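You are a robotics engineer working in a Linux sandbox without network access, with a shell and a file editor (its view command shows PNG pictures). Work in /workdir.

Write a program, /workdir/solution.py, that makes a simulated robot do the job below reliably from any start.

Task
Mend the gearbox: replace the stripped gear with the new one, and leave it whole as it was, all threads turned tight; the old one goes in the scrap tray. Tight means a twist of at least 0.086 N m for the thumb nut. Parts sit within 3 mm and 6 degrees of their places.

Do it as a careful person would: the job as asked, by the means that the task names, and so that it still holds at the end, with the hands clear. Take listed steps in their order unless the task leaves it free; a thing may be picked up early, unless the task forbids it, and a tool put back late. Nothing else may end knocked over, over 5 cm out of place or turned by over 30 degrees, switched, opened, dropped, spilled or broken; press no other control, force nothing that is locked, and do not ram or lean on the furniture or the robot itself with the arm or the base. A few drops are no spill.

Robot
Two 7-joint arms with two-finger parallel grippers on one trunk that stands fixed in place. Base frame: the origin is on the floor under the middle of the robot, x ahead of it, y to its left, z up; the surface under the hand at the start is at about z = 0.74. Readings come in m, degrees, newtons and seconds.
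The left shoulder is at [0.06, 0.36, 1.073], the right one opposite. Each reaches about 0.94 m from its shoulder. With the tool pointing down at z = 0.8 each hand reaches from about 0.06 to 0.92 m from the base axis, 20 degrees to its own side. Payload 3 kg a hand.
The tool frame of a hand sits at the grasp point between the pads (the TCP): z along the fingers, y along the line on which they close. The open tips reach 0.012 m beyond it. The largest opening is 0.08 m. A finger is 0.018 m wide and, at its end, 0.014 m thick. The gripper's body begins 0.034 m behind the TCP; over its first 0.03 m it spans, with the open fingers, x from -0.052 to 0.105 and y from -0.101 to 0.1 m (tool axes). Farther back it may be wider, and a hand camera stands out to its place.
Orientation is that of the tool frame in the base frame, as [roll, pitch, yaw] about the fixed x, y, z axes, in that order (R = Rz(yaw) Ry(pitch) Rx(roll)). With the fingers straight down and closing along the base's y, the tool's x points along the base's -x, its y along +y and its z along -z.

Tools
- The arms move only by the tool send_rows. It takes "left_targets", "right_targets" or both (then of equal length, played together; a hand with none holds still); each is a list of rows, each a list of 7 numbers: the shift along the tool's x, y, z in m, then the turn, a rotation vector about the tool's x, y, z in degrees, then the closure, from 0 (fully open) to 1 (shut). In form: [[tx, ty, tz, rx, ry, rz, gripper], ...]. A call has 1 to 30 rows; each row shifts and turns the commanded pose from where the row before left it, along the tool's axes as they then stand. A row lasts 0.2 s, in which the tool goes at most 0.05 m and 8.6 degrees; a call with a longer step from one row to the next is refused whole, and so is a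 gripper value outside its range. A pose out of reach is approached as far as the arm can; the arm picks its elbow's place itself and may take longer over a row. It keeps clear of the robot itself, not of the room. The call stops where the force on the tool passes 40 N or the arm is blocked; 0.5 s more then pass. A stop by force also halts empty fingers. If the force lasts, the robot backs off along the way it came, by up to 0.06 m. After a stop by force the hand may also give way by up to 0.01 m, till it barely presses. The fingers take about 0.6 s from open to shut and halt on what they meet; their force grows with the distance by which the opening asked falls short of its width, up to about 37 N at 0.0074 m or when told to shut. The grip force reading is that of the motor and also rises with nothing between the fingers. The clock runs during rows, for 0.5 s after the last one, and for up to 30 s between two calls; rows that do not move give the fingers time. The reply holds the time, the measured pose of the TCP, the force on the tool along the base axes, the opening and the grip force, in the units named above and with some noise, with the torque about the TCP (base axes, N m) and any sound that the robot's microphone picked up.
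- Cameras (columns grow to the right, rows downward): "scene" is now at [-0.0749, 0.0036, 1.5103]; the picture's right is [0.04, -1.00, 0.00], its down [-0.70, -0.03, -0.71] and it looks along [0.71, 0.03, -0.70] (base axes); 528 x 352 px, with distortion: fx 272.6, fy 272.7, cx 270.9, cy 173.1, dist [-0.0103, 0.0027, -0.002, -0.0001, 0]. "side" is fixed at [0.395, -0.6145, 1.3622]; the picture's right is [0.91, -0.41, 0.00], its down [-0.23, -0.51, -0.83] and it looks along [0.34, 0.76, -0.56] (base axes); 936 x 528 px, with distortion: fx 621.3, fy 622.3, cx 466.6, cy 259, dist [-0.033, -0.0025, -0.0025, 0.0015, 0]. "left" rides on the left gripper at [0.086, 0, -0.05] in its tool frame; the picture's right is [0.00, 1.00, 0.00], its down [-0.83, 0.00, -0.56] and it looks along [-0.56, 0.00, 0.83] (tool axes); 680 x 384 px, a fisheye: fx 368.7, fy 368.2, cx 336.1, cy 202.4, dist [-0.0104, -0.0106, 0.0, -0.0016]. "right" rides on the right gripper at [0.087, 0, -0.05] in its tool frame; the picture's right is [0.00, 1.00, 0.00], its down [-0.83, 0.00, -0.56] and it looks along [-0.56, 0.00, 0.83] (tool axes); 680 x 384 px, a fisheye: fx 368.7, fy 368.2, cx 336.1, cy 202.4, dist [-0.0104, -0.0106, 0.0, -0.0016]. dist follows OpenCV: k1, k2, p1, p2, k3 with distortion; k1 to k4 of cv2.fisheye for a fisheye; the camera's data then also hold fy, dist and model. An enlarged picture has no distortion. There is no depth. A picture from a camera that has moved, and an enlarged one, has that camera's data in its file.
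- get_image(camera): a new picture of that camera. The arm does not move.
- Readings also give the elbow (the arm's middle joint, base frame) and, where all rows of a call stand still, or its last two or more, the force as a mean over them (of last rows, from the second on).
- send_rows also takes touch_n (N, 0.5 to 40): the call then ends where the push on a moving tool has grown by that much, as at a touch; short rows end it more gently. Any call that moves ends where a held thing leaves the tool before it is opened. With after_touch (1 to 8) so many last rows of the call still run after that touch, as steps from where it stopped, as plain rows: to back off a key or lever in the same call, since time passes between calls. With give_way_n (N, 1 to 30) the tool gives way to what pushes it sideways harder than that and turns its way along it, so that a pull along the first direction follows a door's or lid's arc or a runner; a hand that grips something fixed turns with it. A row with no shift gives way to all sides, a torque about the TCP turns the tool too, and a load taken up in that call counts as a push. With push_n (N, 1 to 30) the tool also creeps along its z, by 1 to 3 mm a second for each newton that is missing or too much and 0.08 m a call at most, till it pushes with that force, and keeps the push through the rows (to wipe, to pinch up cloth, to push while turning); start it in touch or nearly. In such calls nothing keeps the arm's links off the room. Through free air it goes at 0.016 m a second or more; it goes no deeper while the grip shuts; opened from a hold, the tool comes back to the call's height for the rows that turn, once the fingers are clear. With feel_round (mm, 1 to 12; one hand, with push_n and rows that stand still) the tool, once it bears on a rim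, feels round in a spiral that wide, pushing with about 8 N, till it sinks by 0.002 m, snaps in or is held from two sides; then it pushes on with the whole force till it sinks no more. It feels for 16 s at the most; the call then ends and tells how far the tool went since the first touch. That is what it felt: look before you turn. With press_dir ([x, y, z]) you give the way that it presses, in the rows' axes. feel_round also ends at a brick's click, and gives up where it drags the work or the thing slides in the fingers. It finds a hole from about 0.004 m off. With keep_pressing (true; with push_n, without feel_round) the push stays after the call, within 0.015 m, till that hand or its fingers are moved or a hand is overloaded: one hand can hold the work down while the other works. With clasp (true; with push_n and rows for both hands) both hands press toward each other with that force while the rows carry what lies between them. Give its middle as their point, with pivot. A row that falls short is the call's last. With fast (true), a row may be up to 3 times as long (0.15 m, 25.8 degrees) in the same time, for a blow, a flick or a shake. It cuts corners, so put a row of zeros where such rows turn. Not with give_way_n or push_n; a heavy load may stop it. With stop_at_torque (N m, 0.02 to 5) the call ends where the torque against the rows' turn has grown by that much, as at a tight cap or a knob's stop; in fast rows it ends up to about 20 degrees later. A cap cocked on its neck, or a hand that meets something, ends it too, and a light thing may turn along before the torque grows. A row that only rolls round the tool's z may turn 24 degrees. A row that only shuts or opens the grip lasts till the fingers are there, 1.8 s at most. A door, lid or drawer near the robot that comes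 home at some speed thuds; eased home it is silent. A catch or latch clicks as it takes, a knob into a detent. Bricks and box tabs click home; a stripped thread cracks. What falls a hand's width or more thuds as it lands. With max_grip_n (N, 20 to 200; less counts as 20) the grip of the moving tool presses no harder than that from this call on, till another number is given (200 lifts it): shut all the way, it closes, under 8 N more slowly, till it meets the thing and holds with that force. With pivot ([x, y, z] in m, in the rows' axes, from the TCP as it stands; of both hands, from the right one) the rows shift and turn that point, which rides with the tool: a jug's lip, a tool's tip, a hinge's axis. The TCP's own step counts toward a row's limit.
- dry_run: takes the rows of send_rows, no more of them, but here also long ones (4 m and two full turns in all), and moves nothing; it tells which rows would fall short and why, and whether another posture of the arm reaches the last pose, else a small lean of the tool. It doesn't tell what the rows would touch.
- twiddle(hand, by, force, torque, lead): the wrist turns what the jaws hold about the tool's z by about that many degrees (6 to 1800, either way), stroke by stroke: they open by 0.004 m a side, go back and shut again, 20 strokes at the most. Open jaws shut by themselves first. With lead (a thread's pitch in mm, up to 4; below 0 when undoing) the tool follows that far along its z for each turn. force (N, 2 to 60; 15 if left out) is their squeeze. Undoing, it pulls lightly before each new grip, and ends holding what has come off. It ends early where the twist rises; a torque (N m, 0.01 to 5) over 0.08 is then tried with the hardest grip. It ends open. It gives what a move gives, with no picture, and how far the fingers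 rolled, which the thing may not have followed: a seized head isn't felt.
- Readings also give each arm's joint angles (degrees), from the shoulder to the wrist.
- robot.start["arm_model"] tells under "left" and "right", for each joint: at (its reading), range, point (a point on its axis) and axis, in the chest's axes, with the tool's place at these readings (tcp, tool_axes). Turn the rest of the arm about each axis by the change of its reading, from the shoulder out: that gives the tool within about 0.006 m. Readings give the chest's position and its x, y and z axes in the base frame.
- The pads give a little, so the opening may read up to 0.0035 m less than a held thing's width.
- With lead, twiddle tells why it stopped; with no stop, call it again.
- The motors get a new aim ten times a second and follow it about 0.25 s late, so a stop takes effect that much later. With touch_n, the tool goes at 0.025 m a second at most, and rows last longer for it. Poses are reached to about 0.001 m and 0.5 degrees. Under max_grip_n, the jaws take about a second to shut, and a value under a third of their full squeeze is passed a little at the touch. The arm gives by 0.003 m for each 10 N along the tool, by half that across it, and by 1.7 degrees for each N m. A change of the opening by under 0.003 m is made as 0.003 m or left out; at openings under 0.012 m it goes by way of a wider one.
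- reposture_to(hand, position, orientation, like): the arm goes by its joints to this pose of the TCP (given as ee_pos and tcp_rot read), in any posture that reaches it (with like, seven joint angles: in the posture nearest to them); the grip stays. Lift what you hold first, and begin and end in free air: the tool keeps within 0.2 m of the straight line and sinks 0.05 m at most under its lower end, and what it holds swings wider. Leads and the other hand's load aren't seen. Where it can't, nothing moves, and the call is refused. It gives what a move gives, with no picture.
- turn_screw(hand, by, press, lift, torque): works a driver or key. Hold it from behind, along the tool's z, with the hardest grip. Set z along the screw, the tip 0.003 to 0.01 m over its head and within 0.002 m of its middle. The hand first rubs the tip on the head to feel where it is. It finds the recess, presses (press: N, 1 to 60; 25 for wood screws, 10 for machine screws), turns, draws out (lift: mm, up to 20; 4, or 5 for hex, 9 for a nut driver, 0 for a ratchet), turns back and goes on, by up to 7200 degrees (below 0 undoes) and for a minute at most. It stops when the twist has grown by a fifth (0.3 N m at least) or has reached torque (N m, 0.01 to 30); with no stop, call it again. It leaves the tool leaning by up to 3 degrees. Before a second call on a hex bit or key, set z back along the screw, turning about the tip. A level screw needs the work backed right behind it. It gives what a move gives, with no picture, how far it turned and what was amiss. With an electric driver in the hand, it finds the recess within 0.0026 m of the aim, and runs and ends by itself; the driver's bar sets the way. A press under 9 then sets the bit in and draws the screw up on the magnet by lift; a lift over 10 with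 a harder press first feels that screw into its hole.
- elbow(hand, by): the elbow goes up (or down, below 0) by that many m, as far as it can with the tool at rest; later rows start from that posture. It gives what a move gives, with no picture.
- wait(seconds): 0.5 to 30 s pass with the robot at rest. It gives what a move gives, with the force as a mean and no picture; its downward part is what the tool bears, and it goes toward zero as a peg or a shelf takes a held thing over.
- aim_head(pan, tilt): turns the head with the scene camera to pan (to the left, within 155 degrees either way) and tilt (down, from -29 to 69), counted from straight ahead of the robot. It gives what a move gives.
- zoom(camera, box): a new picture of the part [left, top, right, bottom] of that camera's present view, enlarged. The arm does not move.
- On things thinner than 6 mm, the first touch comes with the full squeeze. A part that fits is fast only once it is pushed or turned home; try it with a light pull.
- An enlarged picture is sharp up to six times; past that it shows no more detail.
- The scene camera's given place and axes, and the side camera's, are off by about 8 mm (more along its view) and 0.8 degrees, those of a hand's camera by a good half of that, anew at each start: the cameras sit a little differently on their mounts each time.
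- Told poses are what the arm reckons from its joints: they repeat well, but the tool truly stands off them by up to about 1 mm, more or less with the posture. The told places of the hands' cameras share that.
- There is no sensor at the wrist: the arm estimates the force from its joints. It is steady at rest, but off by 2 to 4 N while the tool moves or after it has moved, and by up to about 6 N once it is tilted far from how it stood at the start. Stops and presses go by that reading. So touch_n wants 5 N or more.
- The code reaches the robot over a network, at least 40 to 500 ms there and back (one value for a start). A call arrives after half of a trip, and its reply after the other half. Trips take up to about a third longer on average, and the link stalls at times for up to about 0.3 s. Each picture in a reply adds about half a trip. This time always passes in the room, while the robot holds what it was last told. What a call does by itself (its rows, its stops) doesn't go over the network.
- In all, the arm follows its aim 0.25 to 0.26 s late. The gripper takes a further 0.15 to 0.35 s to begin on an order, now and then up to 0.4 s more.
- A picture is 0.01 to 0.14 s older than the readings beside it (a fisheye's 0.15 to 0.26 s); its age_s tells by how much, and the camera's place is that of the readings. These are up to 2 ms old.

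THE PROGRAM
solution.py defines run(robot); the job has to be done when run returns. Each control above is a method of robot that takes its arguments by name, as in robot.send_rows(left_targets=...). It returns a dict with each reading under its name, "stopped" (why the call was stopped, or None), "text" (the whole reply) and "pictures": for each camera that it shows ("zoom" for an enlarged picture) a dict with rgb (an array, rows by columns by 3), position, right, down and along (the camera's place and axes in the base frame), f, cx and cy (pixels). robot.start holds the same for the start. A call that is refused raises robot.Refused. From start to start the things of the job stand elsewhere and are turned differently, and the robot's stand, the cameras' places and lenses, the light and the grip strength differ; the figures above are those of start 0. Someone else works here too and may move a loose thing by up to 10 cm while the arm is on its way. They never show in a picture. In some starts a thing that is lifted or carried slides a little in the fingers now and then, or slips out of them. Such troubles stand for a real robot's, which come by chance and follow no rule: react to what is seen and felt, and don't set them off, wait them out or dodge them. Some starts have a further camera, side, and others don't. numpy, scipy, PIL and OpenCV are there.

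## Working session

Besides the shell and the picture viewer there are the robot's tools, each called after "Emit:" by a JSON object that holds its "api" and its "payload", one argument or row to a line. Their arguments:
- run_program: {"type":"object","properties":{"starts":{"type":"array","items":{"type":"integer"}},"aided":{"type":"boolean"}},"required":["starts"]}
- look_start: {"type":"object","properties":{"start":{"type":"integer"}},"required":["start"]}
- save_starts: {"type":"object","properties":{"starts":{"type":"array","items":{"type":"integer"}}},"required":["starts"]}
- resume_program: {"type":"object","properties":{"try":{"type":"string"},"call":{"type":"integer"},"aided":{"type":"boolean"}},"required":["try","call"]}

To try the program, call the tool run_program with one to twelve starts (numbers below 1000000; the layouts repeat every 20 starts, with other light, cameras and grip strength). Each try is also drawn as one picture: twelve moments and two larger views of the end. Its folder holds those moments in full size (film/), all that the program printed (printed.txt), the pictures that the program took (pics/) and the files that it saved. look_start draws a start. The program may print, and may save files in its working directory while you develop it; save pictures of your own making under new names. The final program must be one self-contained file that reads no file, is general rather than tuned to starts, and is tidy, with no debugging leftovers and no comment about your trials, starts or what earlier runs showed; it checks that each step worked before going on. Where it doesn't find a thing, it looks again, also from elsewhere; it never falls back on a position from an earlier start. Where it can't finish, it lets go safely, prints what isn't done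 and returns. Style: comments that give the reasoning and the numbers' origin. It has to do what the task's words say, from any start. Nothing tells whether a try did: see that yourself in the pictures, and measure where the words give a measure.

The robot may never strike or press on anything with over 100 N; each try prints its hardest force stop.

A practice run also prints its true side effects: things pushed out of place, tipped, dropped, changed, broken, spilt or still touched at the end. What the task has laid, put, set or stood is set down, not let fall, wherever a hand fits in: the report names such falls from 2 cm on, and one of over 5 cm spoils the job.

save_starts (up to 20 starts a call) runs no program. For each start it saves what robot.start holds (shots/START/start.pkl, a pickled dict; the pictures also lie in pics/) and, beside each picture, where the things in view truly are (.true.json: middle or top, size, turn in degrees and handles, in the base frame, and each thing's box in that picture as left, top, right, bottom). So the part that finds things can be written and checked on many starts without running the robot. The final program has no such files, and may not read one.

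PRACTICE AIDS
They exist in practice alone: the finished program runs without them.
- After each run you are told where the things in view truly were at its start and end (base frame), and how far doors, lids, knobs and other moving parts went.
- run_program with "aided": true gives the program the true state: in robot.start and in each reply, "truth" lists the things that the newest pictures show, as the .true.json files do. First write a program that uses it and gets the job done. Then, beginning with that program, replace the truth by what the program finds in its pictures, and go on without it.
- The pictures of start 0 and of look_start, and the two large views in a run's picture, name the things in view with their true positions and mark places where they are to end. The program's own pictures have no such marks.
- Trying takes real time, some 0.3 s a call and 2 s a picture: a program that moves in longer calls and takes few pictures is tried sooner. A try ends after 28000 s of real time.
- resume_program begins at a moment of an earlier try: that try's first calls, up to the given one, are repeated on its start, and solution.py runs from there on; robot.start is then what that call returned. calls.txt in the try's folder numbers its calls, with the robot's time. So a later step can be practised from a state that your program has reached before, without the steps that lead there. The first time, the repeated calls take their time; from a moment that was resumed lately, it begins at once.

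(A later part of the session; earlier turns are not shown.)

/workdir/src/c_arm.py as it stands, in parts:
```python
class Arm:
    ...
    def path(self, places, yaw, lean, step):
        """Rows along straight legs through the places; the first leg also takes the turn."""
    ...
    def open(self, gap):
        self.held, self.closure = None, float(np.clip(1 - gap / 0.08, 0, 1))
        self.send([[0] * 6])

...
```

```bash
cd /workdir && cat src/plan.py src/aided1.py; ls dev runs; cat mk.sh
```

```text
def hand_outline(gap):
    """Points on the underside of the hand, in tool axes."""
    points = [(x, s * (gap / 2 + y), z) for x in (-0.009, 0, 0.009) for s in (-1, 1)
              for y, z in ((0, TIP), (0.007, TIP), (0.014, TIP), (0.026, -0.022))]
    points += [(x, y, z) for x, z in ((-0.019, -0.034), (0, -0.034), (0.019, -0.034),
                                      (-0.03, -0.09), (0.03, -0.09))
               for y in np.linspace(-0.1, 0.1, 21)]
    points += [(x, y, -0.046) for x in (-0.03, -0.041, -0.052) for y in (-0.016, -0.005, 0.005, 0.016)]
    points += [(x, y, z) for y in (-0.012, -0.004, 0.004, 0.012)
               for x, z in ((0.109, -0.069), (0.102, -0.06), (0.095, -0.05), (0.084, -0.056),
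                            (0.073, -0.062), (0.06, -0.078), (0.045, -0.085))]
    return np.array(points)


def plan_grasp(arm, place, gap, blocks, back, options):
    """Choose the (yaw, lean) that keeps the hand clearest."""
    outline = hand_outline(gap)

    def cost(option):
        yaw, lean = option
        axes = tool_axes(yaw, lean)
        points = place + outline @ axes.T
        total = 0.0
        for middle, heading, half, top in blocks:
            along, across = unit(heading), unit(heading + 90)
            gaps = np.abs((points[:, :2] - middle) @ np.stack([along, across], 1)) - half
            clearance = np.maximum(gaps.max(1), points[:, 2] - top).min()
            total += 30 * max(0.0, 0.007 - clearance)
        total += max(0.0, np.max(points[:, 0] - back - 0.5 * (points[:, 2] - TABLE_Z)) + 0.01)
        total += 10 * max(0.0, arm.stretch(place - 0.21 * axes[:, 2]) - REACH - 0.01)
        return total + (0.008 + 0.0002 * lean) * (lean > 0) + 0.00002 * abs(yaw - 90 * arm.side)

    best = min(options, key=cost)
    return best, cost(best)


import pickle
from PIL import Image

@dataclass
class Part:
    name: str
    kind: Kind
    seat: np.ndarray = None
    xy: np.ndarray = None
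    mounted: bool = True
    yaw: float = 90.0

class Spy:
    def __init__(s, robot): s.r=robot; s.start=robot.start; s.Refused=robot.Refused; s.log=open('log.txt','w'); s.n=0; s.truth=robot.start.get('truth',[]); s.last=dict(robot.start)
    def note(s,*a): print(*a,file=s.log,flush=True)
    def __getattr__(s,name):
        f=getattr(s.r,name)
        def g(**k):
            o=f(**k); s.n+=1; s.last.update(o)
            if 'truth' in o: s.truth=o['truth']
            h=k.get('hand') or ('left' if 'left_targets' in k else 'right' if 'right_targets' in k else None)
            if h:
                extra=[l for l in o['text'].split('\n') if not l.startswith(('left_','right_','time_s','chest','head pan','stopped in row','right joints','left joints','stops so far'))]
                s.note('  #%d'%s.n,name[:4],h[0],len(k.get(h+'_targets',[])),{a:b for a,b in k.items() if 'targets' not in a and a!='hand'} or '','t',o.get('time_s'),o.get(h+'_ee_pos'),o.get(h+'_tcp_rot'),'F',o.get(h+'_contact_force'),'Tz',o.get(h+'_ft_torque')[2],'op',o.get(h+'_opening'),'gf',o.get(h+'_grasp_force'),'STOP '+o['stopped'] if o['stopped'] else '',' / '.join(extra))
            return o
        return g

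def proj(pic,P):
    P=np.atleast_2d(P)-pic['position']; c=np.stack([P@pic['right'],P@pic['down'],P@pic['along']],1)
    if pic.get('model')=='fisheye':
        r=np.hypot(c[:,0],c[:,1]); th=np.arctan2(r,c[:,2]); k=pic['dist']
        td=th*(1+k[0]*th**2+k[1]*th**4+k[2]*th**6+k[3]*th**8); xy=c[:,:2]*(td/np.maximum(r,1e-9))[:,None]
    else: xy=c[:,:2]/c[:,2:]
    return xy*pic['f']+[pic['cx'],pic['cy']]

class Job:
    def __init__(s, robot):
        s.robot=robot; s.readings=dict(robot.start)
        s.arms=[Arm(robot,s.readings,n) for n in('right','left')]; s.active=None; s.table=TABLE_Z; s.k=0; s.known={}
        s.rng=np.random.default_rng(int(abs(robot.start['left_ee_pos'][0])*1e4))
    def pic(s,cam,tag,box=None,**meta):
        o=s.robot.get_image(camera=cam) if box is None else s.robot.zoom(camera=cam,box=[int(v) for v in box])
        s.readings.update(o); p=o['pictures'][cam if box is None else 'zoom']; s.k+=1
        q={k:v for k,v in p.items() if k!='rgb'}
        n='p%03d_%s'%(s.k,tag.replace(' ','-')); Image.fromarray(p['rgb']).save(n+'.png')
        pickle.dump({'pic':q,'cam':cam,'truth':s.robot.truth,'read':{k:v for k,v in s.readings.items() if k.startswith(('left_','right_'))},**meta},open(n+'.pkl','wb'))
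        return p
    def true(s,name,near=None):
        c=[{'centre':t.get('top'),**t} for t in s.robot.truth if t['name']==name and ('centre' in t or name=='scrap tray')]
        if near is not None: c.sort(key=lambda t:np.linalg.norm(np.array(t['centre'][:2])-near[:2]))
        return c[0] if c else None
    def inhand(s,arm,part,tag):
        box=[146,4,526,384] if part.kind is COVER else [246,204,426,384]
        s.pic(arm.name,'in_%s_%s'%(part.name,tag),box)
        t=s.true(part.name,arm.pos)
        if t:
            d=arm.axes.T@(np.array(t['centre'])-arm.pos); d[2]-=part.kind.grip-part.kind.height/2
            s.robot.note('INHAND',part.name,tag,np.round(d*1000,1),'tilt',t['tilt'])
    def retire(s,arm):
        if arm.pos[2]<s.table+TRAVEL-0.005: arm.move([*arm.aim[:2],s.table+TRAVEL])
        arm.move([0.35,-0.45*arm.side,1.05],yaw=0)
    def use(s,*places):
        far=lambda a:max(a.stretch(p) for p in places)
        arm=s.active if s.active and far(s.active)<=REACH else min(s.arms,key=far)
        if arm is not s.active:
            if s.active: s.retire(s.active)
            s.active=arm
        return arm
    def travel(s,arm,xy,z,yaw):
        high=s.table+TRAVEL
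        if arm.aim[2]<high-0.003: arm.move([*arm.aim[:2],high],step=0.02)
        arm.move([*xy,max(z,high)],*([[*xy,z]] if z<high else []),yaw=yaw)
    def look(s,arm,part,xy,top,yaws,half=0.045):
        for i,yaw in enumerate(yaws):
            if i==0: s.travel(arm,xy,top+LOOK,yaw)
            else: arm.roll_to(yaw)
            r=368*half/0.2; v=202-368*math.radians(34-25.5); v=max(v,r)
            s.pic(arm.name,'look_%s_%s%d'%(part.name,'box' if part.mounted else 'tab',i),[336-r,v-r,336+r,v+r],top=top,xy=xy)
    def locate(s,arm,part):
        for attempt in range(4):
            base=s.table+(part.kind.seat if part.mounted else 0)
            yaws=[90*arm.side] if arm.bias is not None else [-60*arm.side,200*arm.side,90*arm.side]
            s.look(arm,part,part.xy+s.rng.normal(0,0.004,2),base+part.kind.height,yaws,0.09 if part.kind is COVER else 0.05); arm.bias=0
            if part.kind in (COVER,NEW) or attempt: s.pic(arm.name,'wide_'+part.name)
            t=s.true(part.name,part.xy)
            if t is None or np.linalg.norm(np.array(t['centre'][:2])-part.xy)>0.3:
                s.robot.note('NOT SEEN',part.name); s.head('lost'); t=s.true(part.name,part.xy)
                if t is None: raise RuntimeError('lost '+part.name)
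            xy=np.array(t['centre'][:2]); moved=np.linalg.norm(xy-part.xy); part.xy=xy
            if moved>0.005: s.robot.note('EVENT moved',part.name,round(moved,3),t)
            if abs(t['tilt'])>10 or abs(t['foot_top_z'][0]-base)>0.004:
                s.robot.note('EVENT tipped',t); 
                if moved<0.01: s.head('tipped'); raise RuntimeError('tipped '+part.name)
            if part.kind is COVER: part.yaw=t['yaw']%180
            if moved<0.01: return
    def head(s,tag):
        for a in s.arms: 
            if a is s.active or tag=='start': s.retire(a)
        s.arms[0].call('aim_head',pan=0,tilt=48)
        p=s.pic('scene','head_'+tag); uv=proj(p,[[0.58,0,0.74]])[0]; w=p['f']*0.5
        s.pic('scene','headz_'+tag,[uv[0]-w,uv[1]-w*2/3,uv[0]+w,uv[1]+w*2/3])
    def spot(s,radius):
        best=None
        for x in np.arange(s.box[0]-0.28,s.box[0]-0.1,0.01):
            for y in np.arange(-0.25,0.25,0.01):
                p=np.array([x,y])
                if max(a.stretch(p) for a in s.arms)>0.76 or x<0.33: continue
                if np.hypot(x-s.box[0],max(0,abs(y-s.box[1])-0.06))<0.15: continue
                obs=[(q.xy,q.kind.radius) for q in s.parts if not q.mounted]+[(s.tray,0.07)]
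                if any(np.linalg.norm(p-c)<r+radius+0.04 for c,r in obs): continue
                c=np.linalg.norm(p-s.box)
                if best is None or c<best[0]: best=(c,p)
        return best[1]
    def grasp(s,arm,part,lean=0,yaw=None):
        k=part.kind; z=s.table+(k.seat if part.mounted else 0)+k.grip
        if yaw is None: yaw=part.yaw if arm.side>0 else part.yaw-180
        arm.closure=1-min(0.08,k.width+0.021)/0.08
        if lean:
            arm.move([*part.xy,0.92],yaw=yaw,lean=lean); arm.move([*part.xy,z+0.07],lean=lean); z-=0.002
        else:
            if np.linalg.norm(arm.aim[:2]-part.xy)>0.03: s.travel(arm,part.xy,s.table+TRAVEL,yaw)
            arm.move([*part.xy,arm.aim[2]],yaw=yaw)
            arm.move([*part.xy,z+0.012 if k is not COVER else z+0.024])
        if arm.lower(z,lean): s.robot.note('EVENT blocked',part.name,arm.pos[2]-z)
        arm.shut()
        if abs(arm.opening-k.width)>0.002: arm.open(0.035); raise Setback('missed '+part.name)
        arm.held=part; s.inhand(arm,part,'a')
        part.mounted=False
        stop=arm.send(arm.path([[*arm.aim[:2],s.table+TRAVEL]],None,lean,0.02))
    def put(s,arm,part,xy,floor=0.0,lean=0):
        z=s.table+floor+part.kind.grip
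        arm.move([*xy,s.table+TRAVEL],[*xy,z+0.015],yaw=90*arm.side if not lean else None,lean=lean,step=0.03)
        s.inhand(arm,part,'d')
        arm.lower(z-0.008,lean,expected=z); s.robot.note('PUT',part.name,round((arm.pos[2]-z)*1000,1))
        arm.open(min(0.08,part.kind.width+0.016)); part.xy=np.array(xy); part.yaw=90
        arm.move([*arm.aim[:2],s.table+TRAVEL],lean=lean)
        if lean: arm.move(arm.aim)
    def pick(s,part,*dest):
        arm=s.use(part.xy,*dest)
        if not part.mounted or part.kind in(NUT,): s.locate(arm,part)
        elif part.kind in (SPACER,OLD,COVER): 
            b=arm.bias; arm.bias=0; s.locate(arm,part); arm.bias=b
        if part.mounted or part.kind is COVER: s.grasp(arm,part); return arm
        lo,hi=arm.yaw_range(part.xy); t=s.table
        blocks=[(s.box,90,[.075,.04],t+.006),(s.box,90,[.062,.028],t+(.12 if s.parts[2].mounted else .072)),(s.box,90,[.025,.003],t+.102)]+[(s.box+[0,a],90,[.003,.003],t+.12) for a in(-.053,.053)]
        (yaw,lean),c=plan_grasp(arm,np.array([*part.xy,t+part.kind.grip]),part.kind.width+.021,blocks,max(part.xy[0]+.045,s.box[0]+.1),[(y,l) for y in range(-270,271,10) if lo<=y<=hi for l in (0,10,15,20)])
        s.robot.note('PLAN',part.name,yaw,lean,round(c,4))
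        if lean:
            s.grasp(arm,part,lean=lean,yaw=yaw); arm.move([*arm.aim[:2],0.93],lean=lean); s.put(arm,part,s.spot(0.02),-0.002,lean=lean); return s.pick(part,*dest)
        s.grasp(arm,part,yaw=yaw); return arm
    def remove(s,part):
        if part.kind is OLD:
            arm=s.pick(part,s.tray); s.travel(arm,s.tray,s.table+TRAVEL,90*arm.side); s.pic(arm.name,'wide_tray'); t=s.true('scrap tray')
            if t:
                if np.linalg.norm(s.tray-t['centre'][:2])>0.005: s.robot.note('EVENT moved tray',t)
                s.tray=np.array(t['centre'][:2])
            s.put(arm,part,s.tray,0.003); s.pic(arm.name,'wide_scrapped')
        else:
            if part.kind is NUT and part.mounted: arm=s.unscrew(part)
            else: arm=s.pick(part)
            part.xy=np.array([9.,9]); xy=s.spot(part.kind.radius); part.xy=arm.pos[:2]
            s.put(arm,part,xy)
    def stroke(s,arm,sense,y0,force,**opt):
        g=1-0.028/0.08
        return arm.send([[0]*6+[g]]+arm.roll(y0)+[[0]*6+[1]]+[[0,0,sense*PITCH*24/360,0,0,sense*24]]*11,max_grip_n=force,**opt)
    def unscrew(s,part):
        arm=s.use(part.xy); s.locate(arm,part); z=s.table+NUT.seat+NUT.grip
        lo,hi=arm.yaw_range(part.xy); y0=(lo+hi)/2-132
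        arm.closure=1-0.03/0.08; arm.move([*part.xy,z+0.012],[*part.xy,z])
        for k in range(14):
            s.stroke(arm,-1,y0,30 if k==0 or k>=8 else 20)
            if k>=8:
                a=arm.aim.copy()
                if not arm.send(arm.path([arm.aim+[0,0,0.006]],None,0,0.003),touch_n=9): break
                arm.open(0.028); arm.move([*a[:2],z+THREAD])
        arm.held=part; part.mounted=False; s.inhand(arm,part,'a'); arm.move([*arm.aim[:2],s.table+TRAVEL],step=0.015); arm.roll_to(90*arm.side); return arm
    def press(s,arm,part,xy):
        top=s.table+part.kind.seat+part.kind.height+TIP
        arm.move([*xy,top+0.014]); arm.open(0.0095); arm.lower(top-0.005,expected=top); s.robot.note('PRESS',part.name,arm.name,round((arm.pos[2]-top)*1000,1),arm.opening); h=arm.pos[2]-top
        arm.move([*xy,top+0.02]); return h
    def mount(s,part):
        arm=s.pick(part,part.seat); k=part.kind; xy=part.seat+s.rng.normal(0,0.0006,2)
        arm.move([*xy,s.table+TRAVEL],yaw=90*arm.side,step=0.03); s.inhand(arm,part,'c')
        home=s.table+k.seat+k.grip+(THREAD if k is NUT else 0); entry=s.table+k.entry+k.grip
        arm.move([*xy,entry+0.010] if k is not COVER else [*xy,entry+0.012])
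        arm.lower(home-0.004,expected=home); s.robot.note('LOWERED',part.name,'over home',round((arm.pos[2]-home)*1000,1),'entry',round((entry-home)*1000,1),'aim err',np.round((xy-part.seat)*1000,1))
        if arm.pos[2]>home+0.002:
            arm.send([[0]*6]*3,push_n=8,feel_round=4); s.robot.note('FELT',round((arm.pos[2]-home)*1000,1))
        if arm.pos[2]>home+0.002 and k not in (COVER,NUT):
            arm.send([[0,0,0,0,0,3]]*4+[[0,0,0,0,0,-3]]*4,push_n=8); s.robot.note('WIGGLED',round((arm.pos[2]-home)*1000,1))
        xy=arm.pos[:2]
        if k is NUT: s.screw(arm,part)
        else: arm.open(min(0.08,k.width+0.012))
        part.mounted=True; part.xy=part.seat.copy()
        s.press(arm,part,part.seat); s.robot.note('MOUNTED',s.true(part.name,part.seat))
    def screw(s,arm,part):
        xy=part.seat; lo,hi=arm.yaw_range(xy); y0=(lo+hi)/2+132; z=s.table+NUT.seat+NUT.grip
        arm.send([[0,0,0,0,0,20]]*6,push_n=5); arm.open(0.028); arm.move([*xy,z+THREAD-0.0002])
        for k in range(8):
            s.stroke(arm,1,y0,20); s.robot.note('STROKE',k,s.true(part.name,xy))
        arm.open(0.028); arm.roll_to(90*arm.side); arm.move([*xy,z])
        n=0
        for k in range(5):
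            o=arm.call('twiddle',hand=arm.name,by=360,force=15,lead=0.8,torque=TIGHT_NM); arm.resync(); arm.closure=1-arm.opening/0.08
            s.robot.note('TWIDDLE',s.true(part.name,xy))
            n+=bool(o['stopped'])
            if n==2: break
    def again(s,step,part):
        for n in range(4):
            try: s.robot.note('STEP',step.__name__,part.name); return step(part)
            except Setback as why:
                arm=s.active; s.robot.note('EVENT setback',part.name,why,arm.pos); arm.call('wait',seconds=2); s.pic(arm.name,'wide_setback'); s.robot.note('   now',s.true(part.name,arm.pos))
                arm.open(0.04); arm.move([*arm.aim[:2],0.93]); s.head('setback'); t=s.true(part.name,part.xy); s.robot.note('   then',t)
                if t: part.xy=np.array(t['centre'][:2]); part.mounted=abs(t['foot_top_z'][0]-s.table-part.kind.seat)<0.002
        raise RuntimeError('gave up')
    def mend(s):
        s.head('start'); s.box=np.array(s.true('gearbox cover')['centre'][:2]); s.tray=np.array(s.true('scrap tray')['centre'][:2]); new=s.true('new gear')
        P=lambda n,k,a:Part(n,k,s.box+[0,a],s.box+[0,a])
        nuts=[P('thumb nut',NUT,a) for a in(-STUD_SPAN,STUD_SPAN)]
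        cover,spacer,out,old,gear=[P(n,k,k.along) for n,k in(('gearbox cover',COVER),('brass spacer',SPACER),('output gear',OUTPUT),('stripped gear',OLD),('new gear',NEW))]
        s.parts=nuts+[cover,spacer,out,old,gear]; gear.mounted=False
        arm=s.use(s.box)
        if not new:
            arm.move([s.box[0]+0.04,s.box[1],1.0],yaw=180*arm.side,lean=20); s.pic(arm.name,'wide_behind'); new=s.true('new gear'); arm.move([*s.box,1.0],yaw=90*arm.side)
        gear.xy=np.array(new['centre'][:2])
        s.travel(arm,s.box,0.89,90*arm.side); s.press(arm,cover,s.box)
        for p in nuts+[cover,spacer,out,old]: s.again(s.remove,p)
        for p in [gear,out,spacer,cover]+nuts: s.again(s.mount,p)
        s.head('end')

def run(robot):
    spy=Spy(robot); job=Job(spy)
    try: job.mend()
    except Exception as e:
        import traceback; spy.note(traceback.format_exc()); print('FAILED',repr(e)[:200])
dev:
base.py
cal1.py
e1.py
e10.py
e11.py
e2.py
e3.py
e4.py
e5.py
e6.py
e7.py
e8.py
e9.py
ev.py
gm.py
grid.py
mont.py

runs:
002_start0
003_start0
004_start0
005_start0
006_start0
007_start0
008_start0
009_start0
010_start0
011_start1
011_start13
011_start5
011_start9
012_start0
013_start0
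013_start1
013_start11
013_start13
013_start4
013_start5
013_start8
013_start9
014_start0
014_start1
014_start11
014_start13
014_start15
014_start18
014_start2
014_start3
014_start4
014_start5
014_start6
014_start9
#!/bin/bash
cat /workdir/dev/base.py /workdir/dev/$1.py > /workdir/solution.py
```

```bash
cd /workdir && ls runs/014_start0 runs/014_start5 | head -200; cat dev/gm.py; ls shots/0 shots/0/pics
```

```text
runs/014_start0:
calls.txt
film
film.png
log.txt
p001_head_start.pkl
p001_head_start.png
p002_headz_start.pkl
p002_headz_start.png
p003_look_thumb-nut_box0.pkl
p003_look_thumb-nut_box0.png
p004_look_thumb-nut_box1.pkl
p004_look_thumb-nut_box1.png
p005_look_thumb-nut_box2.pkl
p005_look_thumb-nut_box2.png
p006_in_thumb-nut_a.pkl
p006_in_thumb-nut_a.png
p007_in_thumb-nut_d.pkl
p007_in_thumb-nut_d.png
p008_look_thumb-nut_box0.pkl
p008_look_thumb-nut_box0.png
p009_in_thumb-nut_a.pkl
p009_in_thumb-nut_a.png
p010_in_thumb-nut_d.pkl
p010_in_thumb-nut_d.png
p011_look_gearbox-cover_box0.pkl
p011_look_gearbox-cover_box0.png
p012_wide_gearbox-cover.pkl
p012_wide_gearbox-cover.png
p013_in_gearbox-cover_a.pkl
p013_in_gearbox-cover_a.png
p014_in_gearbox-cover_d.pkl
p014_in_gearbox-cover_d.png
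p015_look_brass-spacer_box0.pkl
p015_look_brass-spacer_box0.png
p016_in_brass-spacer_a.pkl
p016_in_brass-spacer_a.png
p017_in_brass-spacer_d.pkl
p017_in_brass-spacer_d.png
p018_in_output-gear_a.pkl
p018_in_output-gear_a.png
p019_in_output-gear_d.pkl
p019_in_output-gear_d.png
p020_look_stripped-gear_box0.pkl
p020_look_stripped-gear_box0.png
p021_in_stripped-gear_a.pkl
p021_in_stripped-gear_a.png
p022_wide_tray.pkl
p022_wide_tray.png
p023_in_stripped-gear_d.pkl
p023_in_stripped-gear_d.png
p024_wide_scrapped.pkl
p024_wide_scrapped.png
p025_look_new-gear_tab0.pkl
p025_look_new-gear_tab0.png
p026_wide_new-gear.pkl
p026_wide_new-gear.png
p027_in_new-gear_a.pkl
p027_in_new-gear_a.png
p028_in_new-gear_c.pkl
p028_in_new-gear_c.png
p029_look_output-gear_tab0.pkl
p029_look_output-gear_tab0.png
p030_in_output-gear_a.pkl
p030_in_output-gear_a.png
p031_in_output-gear_c.pkl
p031_in_output-gear_c.png
p032_look_brass-spacer_tab0.pkl
p032_look_brass-spacer_tab0.png
p033_in_brass-spacer_a.pkl
p033_in_brass-spacer_a.png
p034_in_brass-spacer_c.pkl
p034_in_brass-spacer_c.png
p035_look_gearbox-cover_tab0.pkl
p035_look_gearbox-cover_tab0.png
p036_wide_gearbox-cover.pkl
p036_wide_gearbox-cover.png
p037_in_gearbox-cover_a.pkl
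p037_in_gearbox-cover_a.png
p038_in_gearbox-cover_c.pkl
p038_in_gearbox-cover_c.png
p039_look_thumb-nut_tab0.pkl
p039_look_thumb-nut_tab0.png
p040_in_thumb-nut_a.pkl
p040_in_thumb-nut_a.png
p041_in_thumb-nut_c.pkl
p041_in_thumb-nut_c.png
p042_look_thumb-nut_tab0.pkl
p042_look_thumb-nut_tab0.png
p043_in_thumb-nut_a.pkl
p043_in_thumb-nut_a.png
p044_in_thumb-nut_c.pkl
p044_in_thumb-nut_c.png
p045_head_end.pkl
p045_head_end.png
p046_headz_end.pkl
p046_headz_end.png
pics
printed.txt
solution.py

runs/014_start5:
calls.txt
film
film.png
log.txt
p001_head_start.pkl
p001_head_start.png
p002_headz_start.pkl
p002_headz_start.png
p003_look_thumb-nut_box0.pkl
p003_look_thumb-nut_box0.png
p004_look_thumb-nut_box1.pkl
p004_look_thumb-nut_box1.png
p005_look_thumb-nut_box2.pkl
p005_look_thumb-nut_box2.png
p006_in_thumb-nut_a.pkl
p006_in_thumb-nut_a.png
p007_in_thumb-nut_d.pkl
p007_in_thumb-nut_d.png
p008_look_thumb-nut_box0.pkl
p008_look_thumb-nut_box0.png
p009_in_thumb-nut_a.pkl
p009_in_thumb-nut_a.png
p010_in_thumb-nut_d.pkl
p010_in_thumb-nut_d.png
p011_look_gearbox-cover_box0.pkl
p011_look_gearbox-cover_box0.png
p012_wide_gearbox-cover.pkl
p012_wide_gearbox-cover.png
p013_in_gearbox-cover_a.pkl
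p013_in_gearbox-cover_a.png
p014_in_gearbox-cover_d.pkl
p014_in_gearbox-cover_d.png
p015_look_brass-spacer_box0.pkl
p015_look_brass-spacer_box0.png
p016_in_brass-spacer_a.pkl
p016_in_brass-spacer_a.png
p017_in_brass-spacer_d.pkl
p017_in_brass-spacer_d.png
p018_in_output-gear_a.pkl
p018_in_output-gear_a.png
p019_in_output-gear_d.pkl
p019_in_output-gear_d.png
p020_look_stripped-gear_box0.pkl
p020_look_stripped-gear_box0.png
p021_in_stripped-gear_a.pkl
p021_in_stripped-gear_a.png
p022_wide_tray.pkl
p022_wide_tray.png
p023_in_stripped-gear_d.pkl
p023_in_stripped-gear_d.png
p024_wide_scrapped.pkl
p024_wide_scrapped.png
p025_look_new-gear_tab0.pkl
p025_look_new-gear_tab0.png
p026_wide_new-gear.pkl
p026_wide_new-gear.png
p027_in_new-gear_a.pkl
p027_in_new-gear_a.png
p028_in_new-gear_d.pkl
p028_in_new-gear_d.png
p029_look_new-gear_tab0.pkl
p029_look_new-gear_tab0.png
p030_wide_new-gear.pkl
p030_wide_new-gear.png
p031_in_new-gear_a.pkl
p031_in_new-gear_a.png
p032_in_new-gear_c.pkl
p032_in_new-gear_c.png
p033_look_output-gear_tab0.pkl
p033_look_output-gear_tab0.png
p034_in_output-gear_a.pkl
p034_in_output-gear_a.png
p035_in_output-gear_c.pkl
p035_in_output-gear_c.png
p036_look_brass-spacer_tab0.pkl
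p036_look_brass-spacer_tab0.png
p037_in_brass-spacer_a.pkl
p037_in_brass-spacer_a.png
p038_in_brass-spacer_c.pkl
p038_in_brass-spacer_c.png
p039_look_gearbox-cover_tab0.pkl
p039_look_gearbox-cover_tab0.png
p040_wide_gearbox-cover.pkl
p040_wide_gearbox-cover.png
p041_in_gearbox-cover_a.pkl
p041_in_gearbox-cover_a.png
p042_in_gearbox-cover_c.pkl
p042_in_gearbox-cover_c.png
p043_look_thumb-nut_tab0.pkl
p043_look_thumb-nut_tab0.png
p044_in_thumb-nut_a.pkl
p044_in_thumb-nut_a.png
p045_in_thumb-nut_c.pkl
p045_in_thumb-nut_c.png
p046_look_thumb-nut_tab0.pkl
p046_look_thumb-nut_tab0.png
p047_in_thumb-nut_a.pkl
p047_in_thumb-nut_a.png
import sys,glob,numpy as np,cv2
from PIL import Image,ImageDraw
cols,w,gam=int(sys.argv[1]),int(sys.argv[2]),float(sys.argv[3])
fs=[f for a in sys.argv[4:] for f in sorted(glob.glob(a))]
ims=[]
for f in fs:
    a=np.asarray(Image.open(f).convert('RGB'))/255.; i=Image.fromarray((a**gam*255).astype(np.uint8)); i=i.resize((w,int(i.height*w/i.width)),Image.LANCZOS)
    ImageDraw.Draw(i).text((3,3),f.split('/')[-2][4:]+' '+f.split('/')[-1][:-4],fill=(0,255,0)); ims.append(i)
h=max(i.height for i in ims); W=Image.new('RGB',(w*cols,h*((len(ims)+cols-1)//cols)))
for k,i in enumerate(ims): W.paste(i,(w*(k%cols),h*(k//cols)))
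W.save('/workdir/m.png')
shots/0:
pics
start.pkl

shots/0/pics:
000_left.json
000_left.png
000_left.true.json
000_right.json
000_right.png
000_right.true.json
000_scene.json
000_scene.png
000_scene.true.json
000_side.json
000_side.png
000_side.true.json
```

```bash
cd /workdir && python dev/gm.py 3 620 1.0 "runs/014_start*/p002_headz_start.png"
```

```text
(no output)
```

View /workdir/m.png

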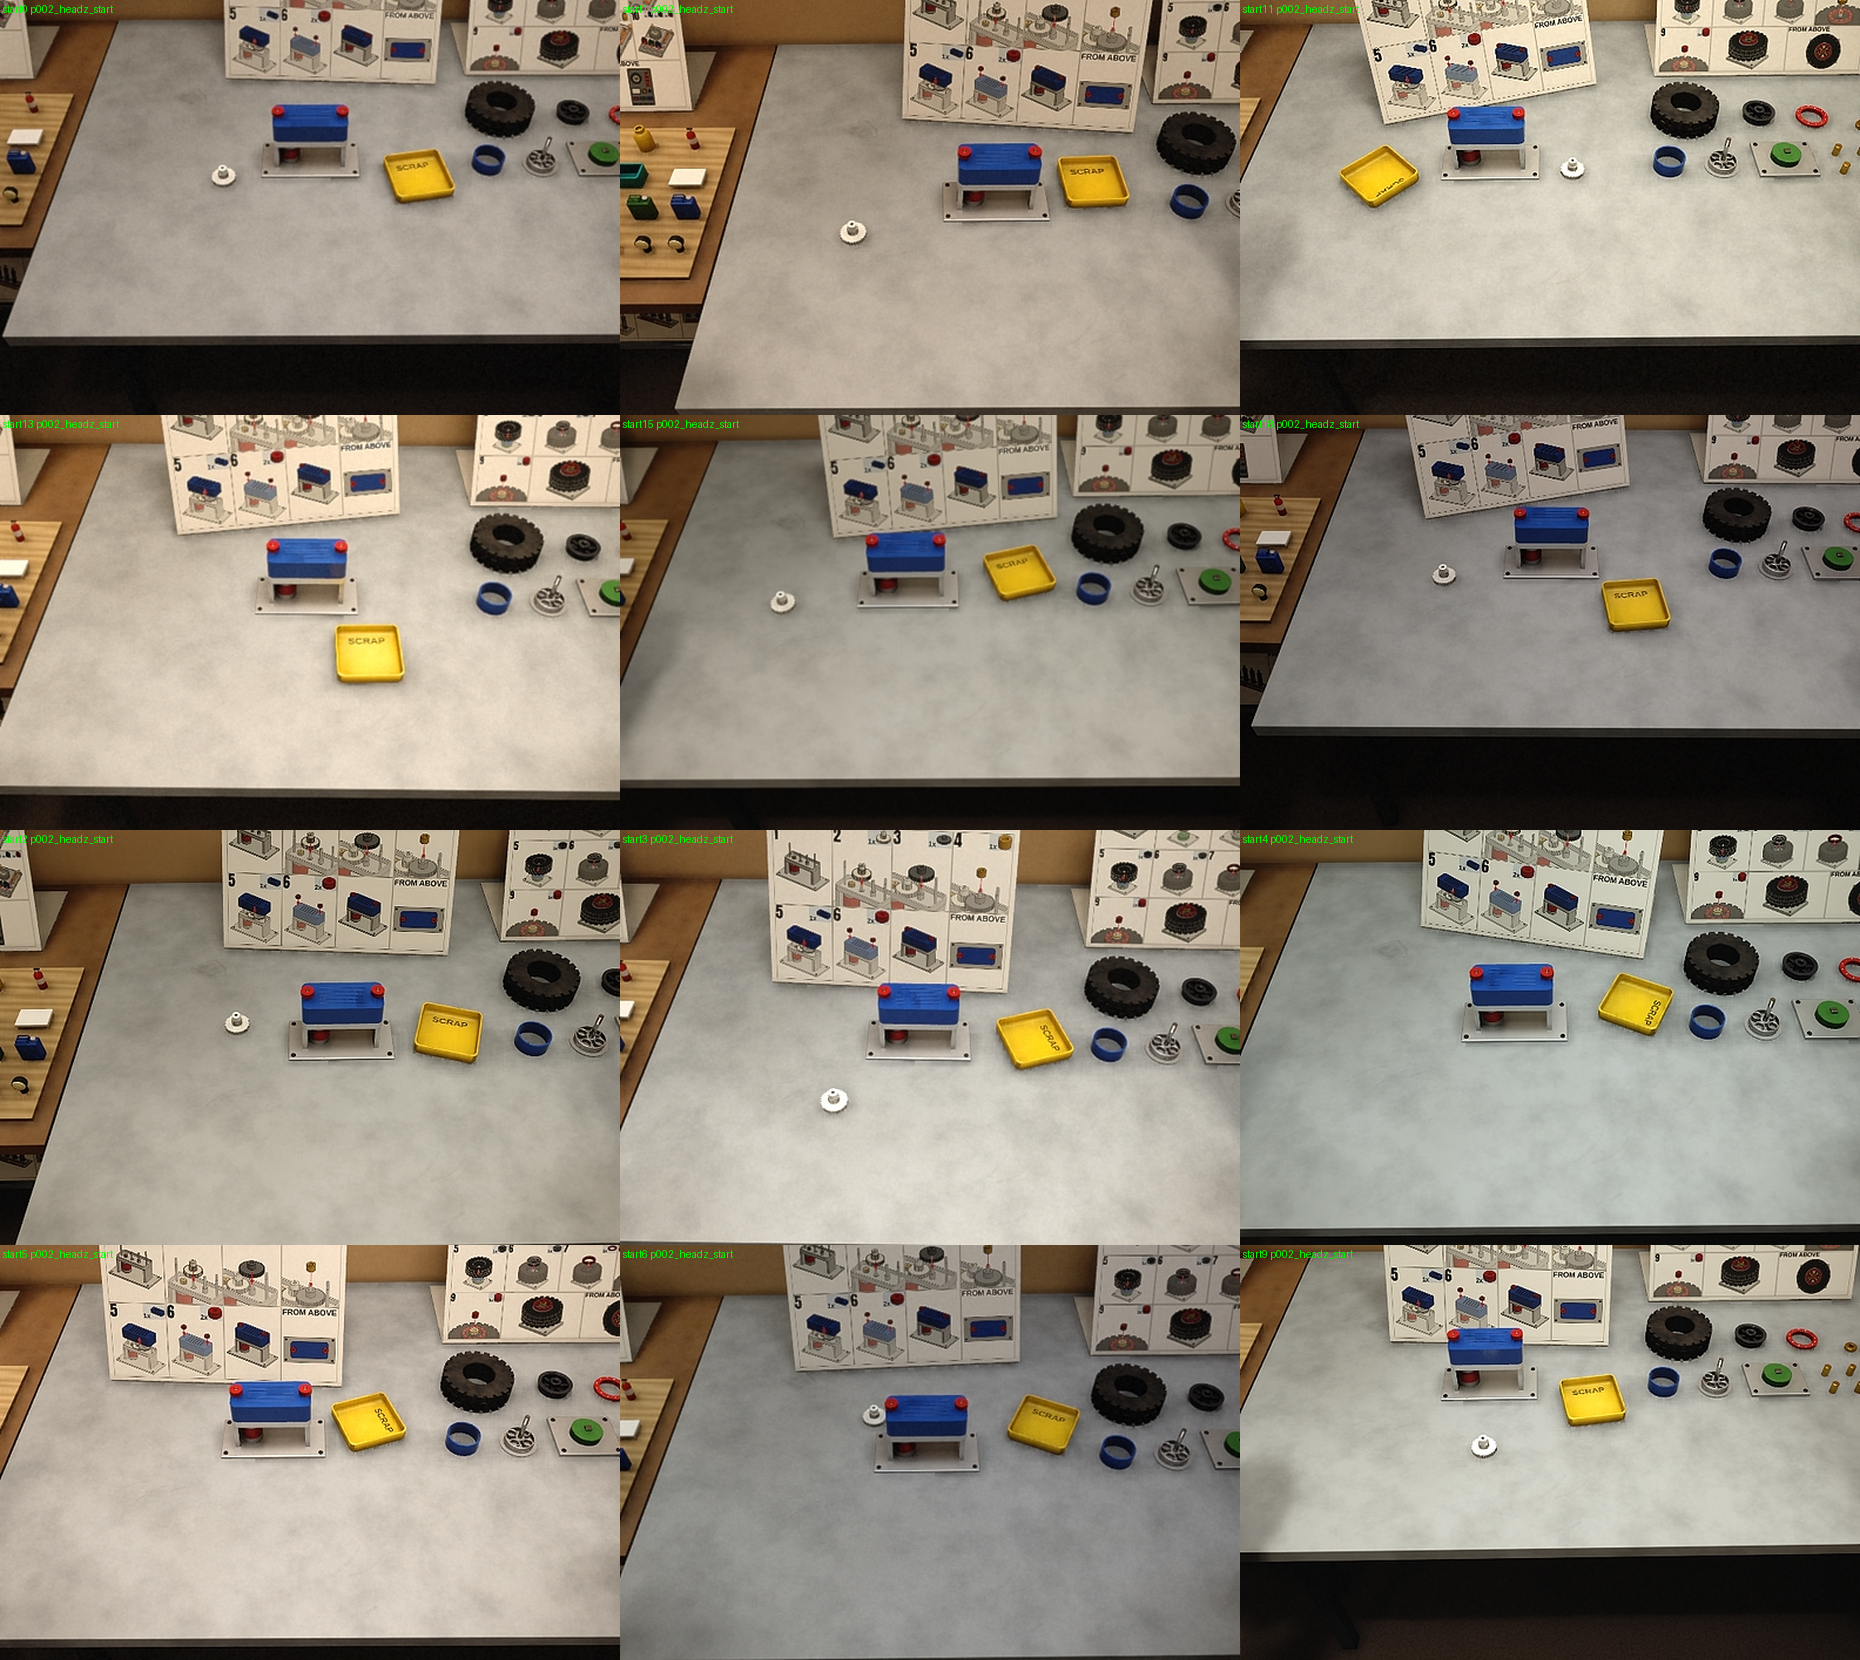

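```bash
cd /workdir && python dev/gm.py 6 310 1.0 "runs/014_start0/p*look*.png" "runs/014_start9/p*look*.png"  "runs/014_start6/p*look*_tab*.png"
```

```text
(no output)
```

View /workdir/m.png

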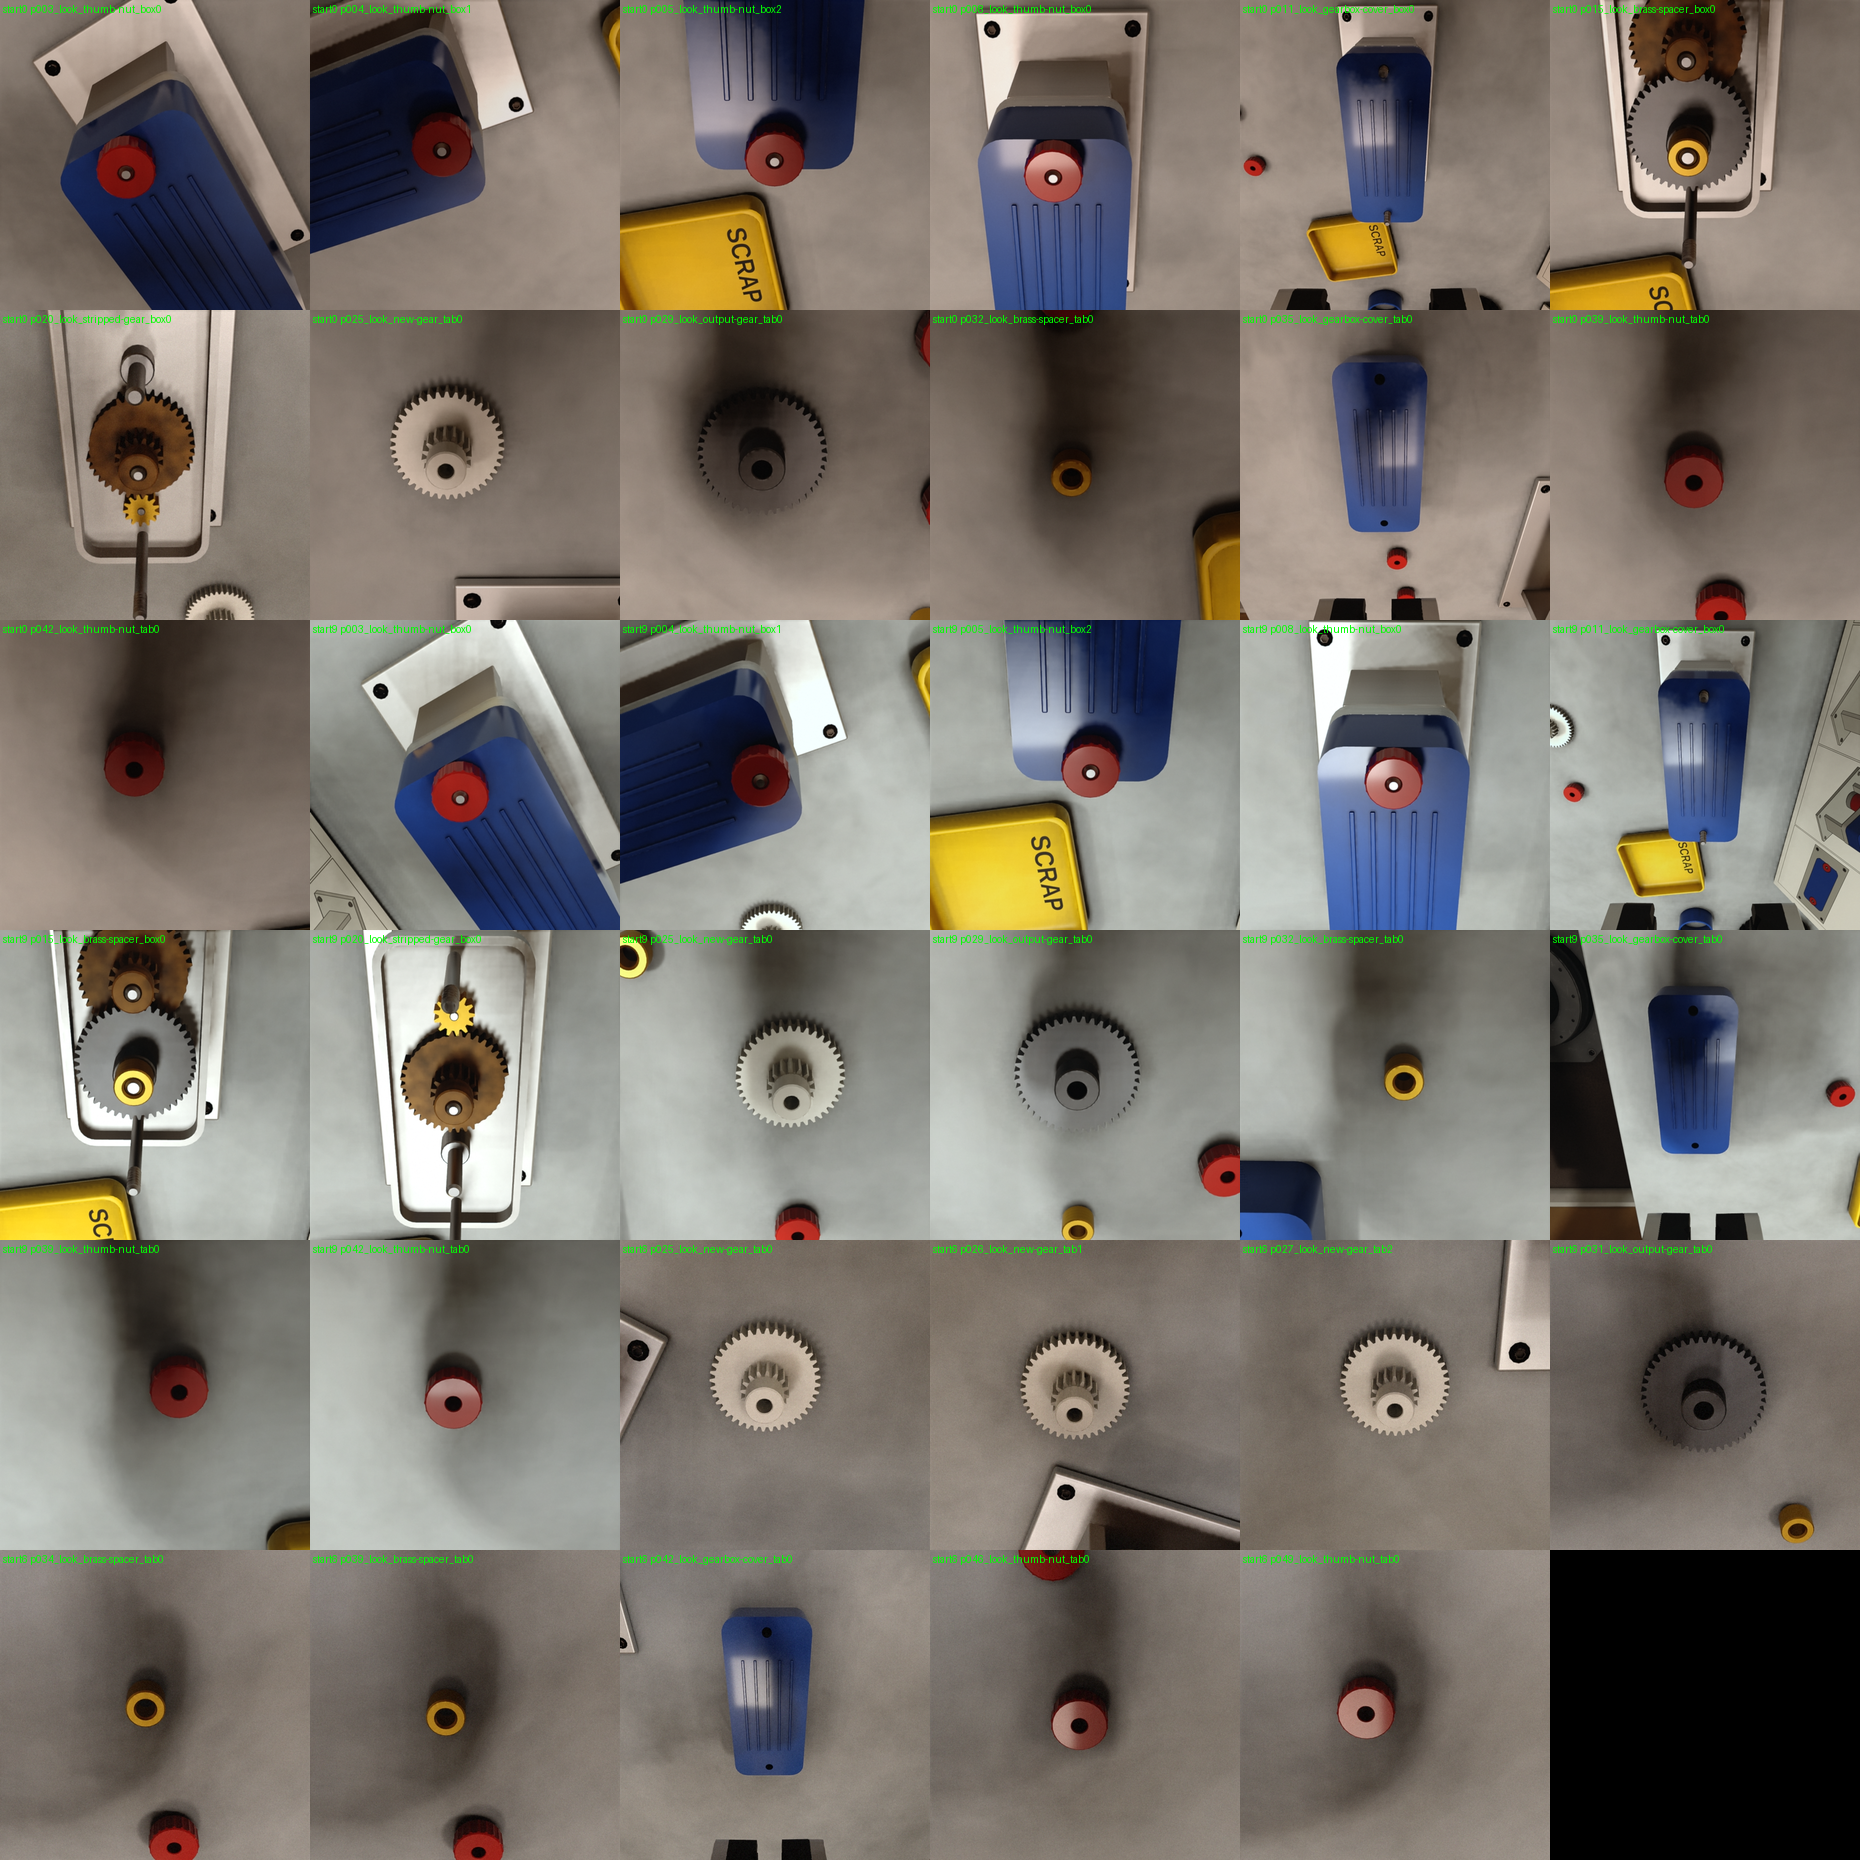

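```bash
cd /workdir
cat > dev/data.py <<'E'
import glob,pickle,numpy as np
from PIL import Image
def load(f):
    d=pickle.load(open(f[:-4]+'.pkl','rb')); p=dict(d['pic']); p['rgb']=np.asarray(Image.open(f[:-4]+'.png').convert('RGB')); d['pic']=p; d['f']=f; return d
def files(pat): return sorted(glob.glob('/workdir/runs/'+pat))
def true(d,name,near=None):
    c=[{'centre':t.get('top'),**t} for t in d['truth'] if t['name']==name]
    c=[t for t in c if t['centre'] is not None]
    if near is not None: c.sort(key=lambda t:np.linalg.norm(np.array(t['centre'][:2])-np.array(near)[:2]))
    return c[0] if c else None
E
cat > dev/t1.py <<'E'
import sys; sys.path.insert(0,'dev')
from data import *
import cv2
def rect(p,c,z,half,res):
    g=np.arange(-half,half,res); X,Y=np.meshgrid(c[0]-g,c[1]-g,indexing='ij'); P=np.stack([X,Y,np.full_like(X,z)],-1)-p['position']
    q=P@np.array([p['right'],p['down'],p['along']]).T; uv=(q[...,:2]/q[...,2:]*p['f']+[p['cx'],p['cy']]).astype(np.float32)
    return cv2.remap(p['rgb'],uv[...,0],uv[...,1],cv2.INTER_CUBIC)
out=[]
for n in('thumb-nut','brass-spacer','output-gear','new-gear','gearbox-cover'):
  for s in (9,3):
    d=load(files('014_start%d/*look_%s_tab0.png'%(s,n))[0]); t=true(d,n.replace('-',' '),d['xy']); print(n,t,d['top'])
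    h=0.03 if n!='gearbox-cover' else 0.075
    im=rect(d['pic'],t['centre'],d['top'],h,h/225); im=(255*(im/255.)**0.6).astype(np.uint8); out.append(im[:450,:450])
print({k:v for k,v in d['pic'].items() if k!='rgb'})
out+= [out[0]*0]*2
Image.fromarray(np.vstack([np.hstack(out[i:i+4]) for i in(0,4,8)])).save('m.png')
E
python dev/t1.py
```

```text
thumb-nut {'centre': [0.592, 0.031, 0.746], 'name': 'thumb nut', 'size': [0.018, 0.018, 0.012], 'yaw': 2.0, 'tilt': 0, 'foot_top_z': [0.74, 0.752]} 0.752
thumb-nut {'centre': [0.432, 0.001, 0.746], 'name': 'thumb nut', 'size': [0.018, 0.018, 0.012], 'yaw': 44.0, 'tilt': 0, 'foot_top_z': [0.74, 0.752]} 0.752
brass-spacer {'centre': [0.532, 0.15, 0.745], 'name': 'brass spacer', 'size': [0.013, 0.013, 0.01], 'yaw': -90.0, 'tilt': 0, 'foot_top_z': [0.74, 0.75]} 0.75
brass-spacer {'centre': [0.432, 0.059, 0.745], 'name': 'brass spacer', 'size': [0.013, 0.013, 0.01], 'yaw': -90.0, 'tilt': 0, 'foot_top_z': [0.74, 0.75]} 0.75
output-gear {'centre': [0.531, 0.22, 0.748], 'name': 'output gear', 'size': [0.041, 0.041, 0.017], 'yaw': -90.0, 'tilt': 0, 'foot_top_z': [0.74, 0.757]} 0.757
output-gear {'centre': [0.373, -0.042, 0.748], 'name': 'output gear', 'size': [0.041, 0.041, 0.017], 'yaw': -90.0, 'tilt': 0, 'foot_top_z': [0.74, 0.757]} 0.757
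new-gear {'centre': [0.587, 0.106, 0.754], 'name': 'new gear', 'size': [0.037, 0.037, 0.028], 'yaw': 62.0, 'tilt': 0, 'foot_top_z': [0.74, 0.768]} 0.768
new-gear {'centre': [0.465, 0.129, 0.754], 'name': 'new gear', 'size': [0.037, 0.037, 0.028], 'yaw': 35.0, 'tilt': 0, 'foot_top_z': [0.74, 0.768]} 0.768
gearbox-cover {'centre': [0.47, 0.05, 0.757], 'name': 'gearbox cover', 'size': [0.124, 0.056, 0.034], 'yaw': -90.0, 'tilt': 0, 'foot_top_z': [0.74, 0.774]} 0.774
gearbox-cover {'centre': [0.413, -0.179, 0.757], 'name': 'gearbox cover', 'size': [0.124, 0.056, 0.034], 'yaw': -90.0, 'tilt': 0, 'foot_top_z': [0.74, 0.774]} 0.774
{'position': array([ 0.4075, -0.0959,  0.9538]), 'right': array([1.    , 0.001 , 0.0012]), 'down': array([ 2.000e-04, -8.270e-01,  5.623e-01]), 'along': array([ 0.0016, -0.5623, -0.827 ]), 'f': 618.4, 'cx': 341.3, 'cy': 426.1, 'age_s': 0.235}
```

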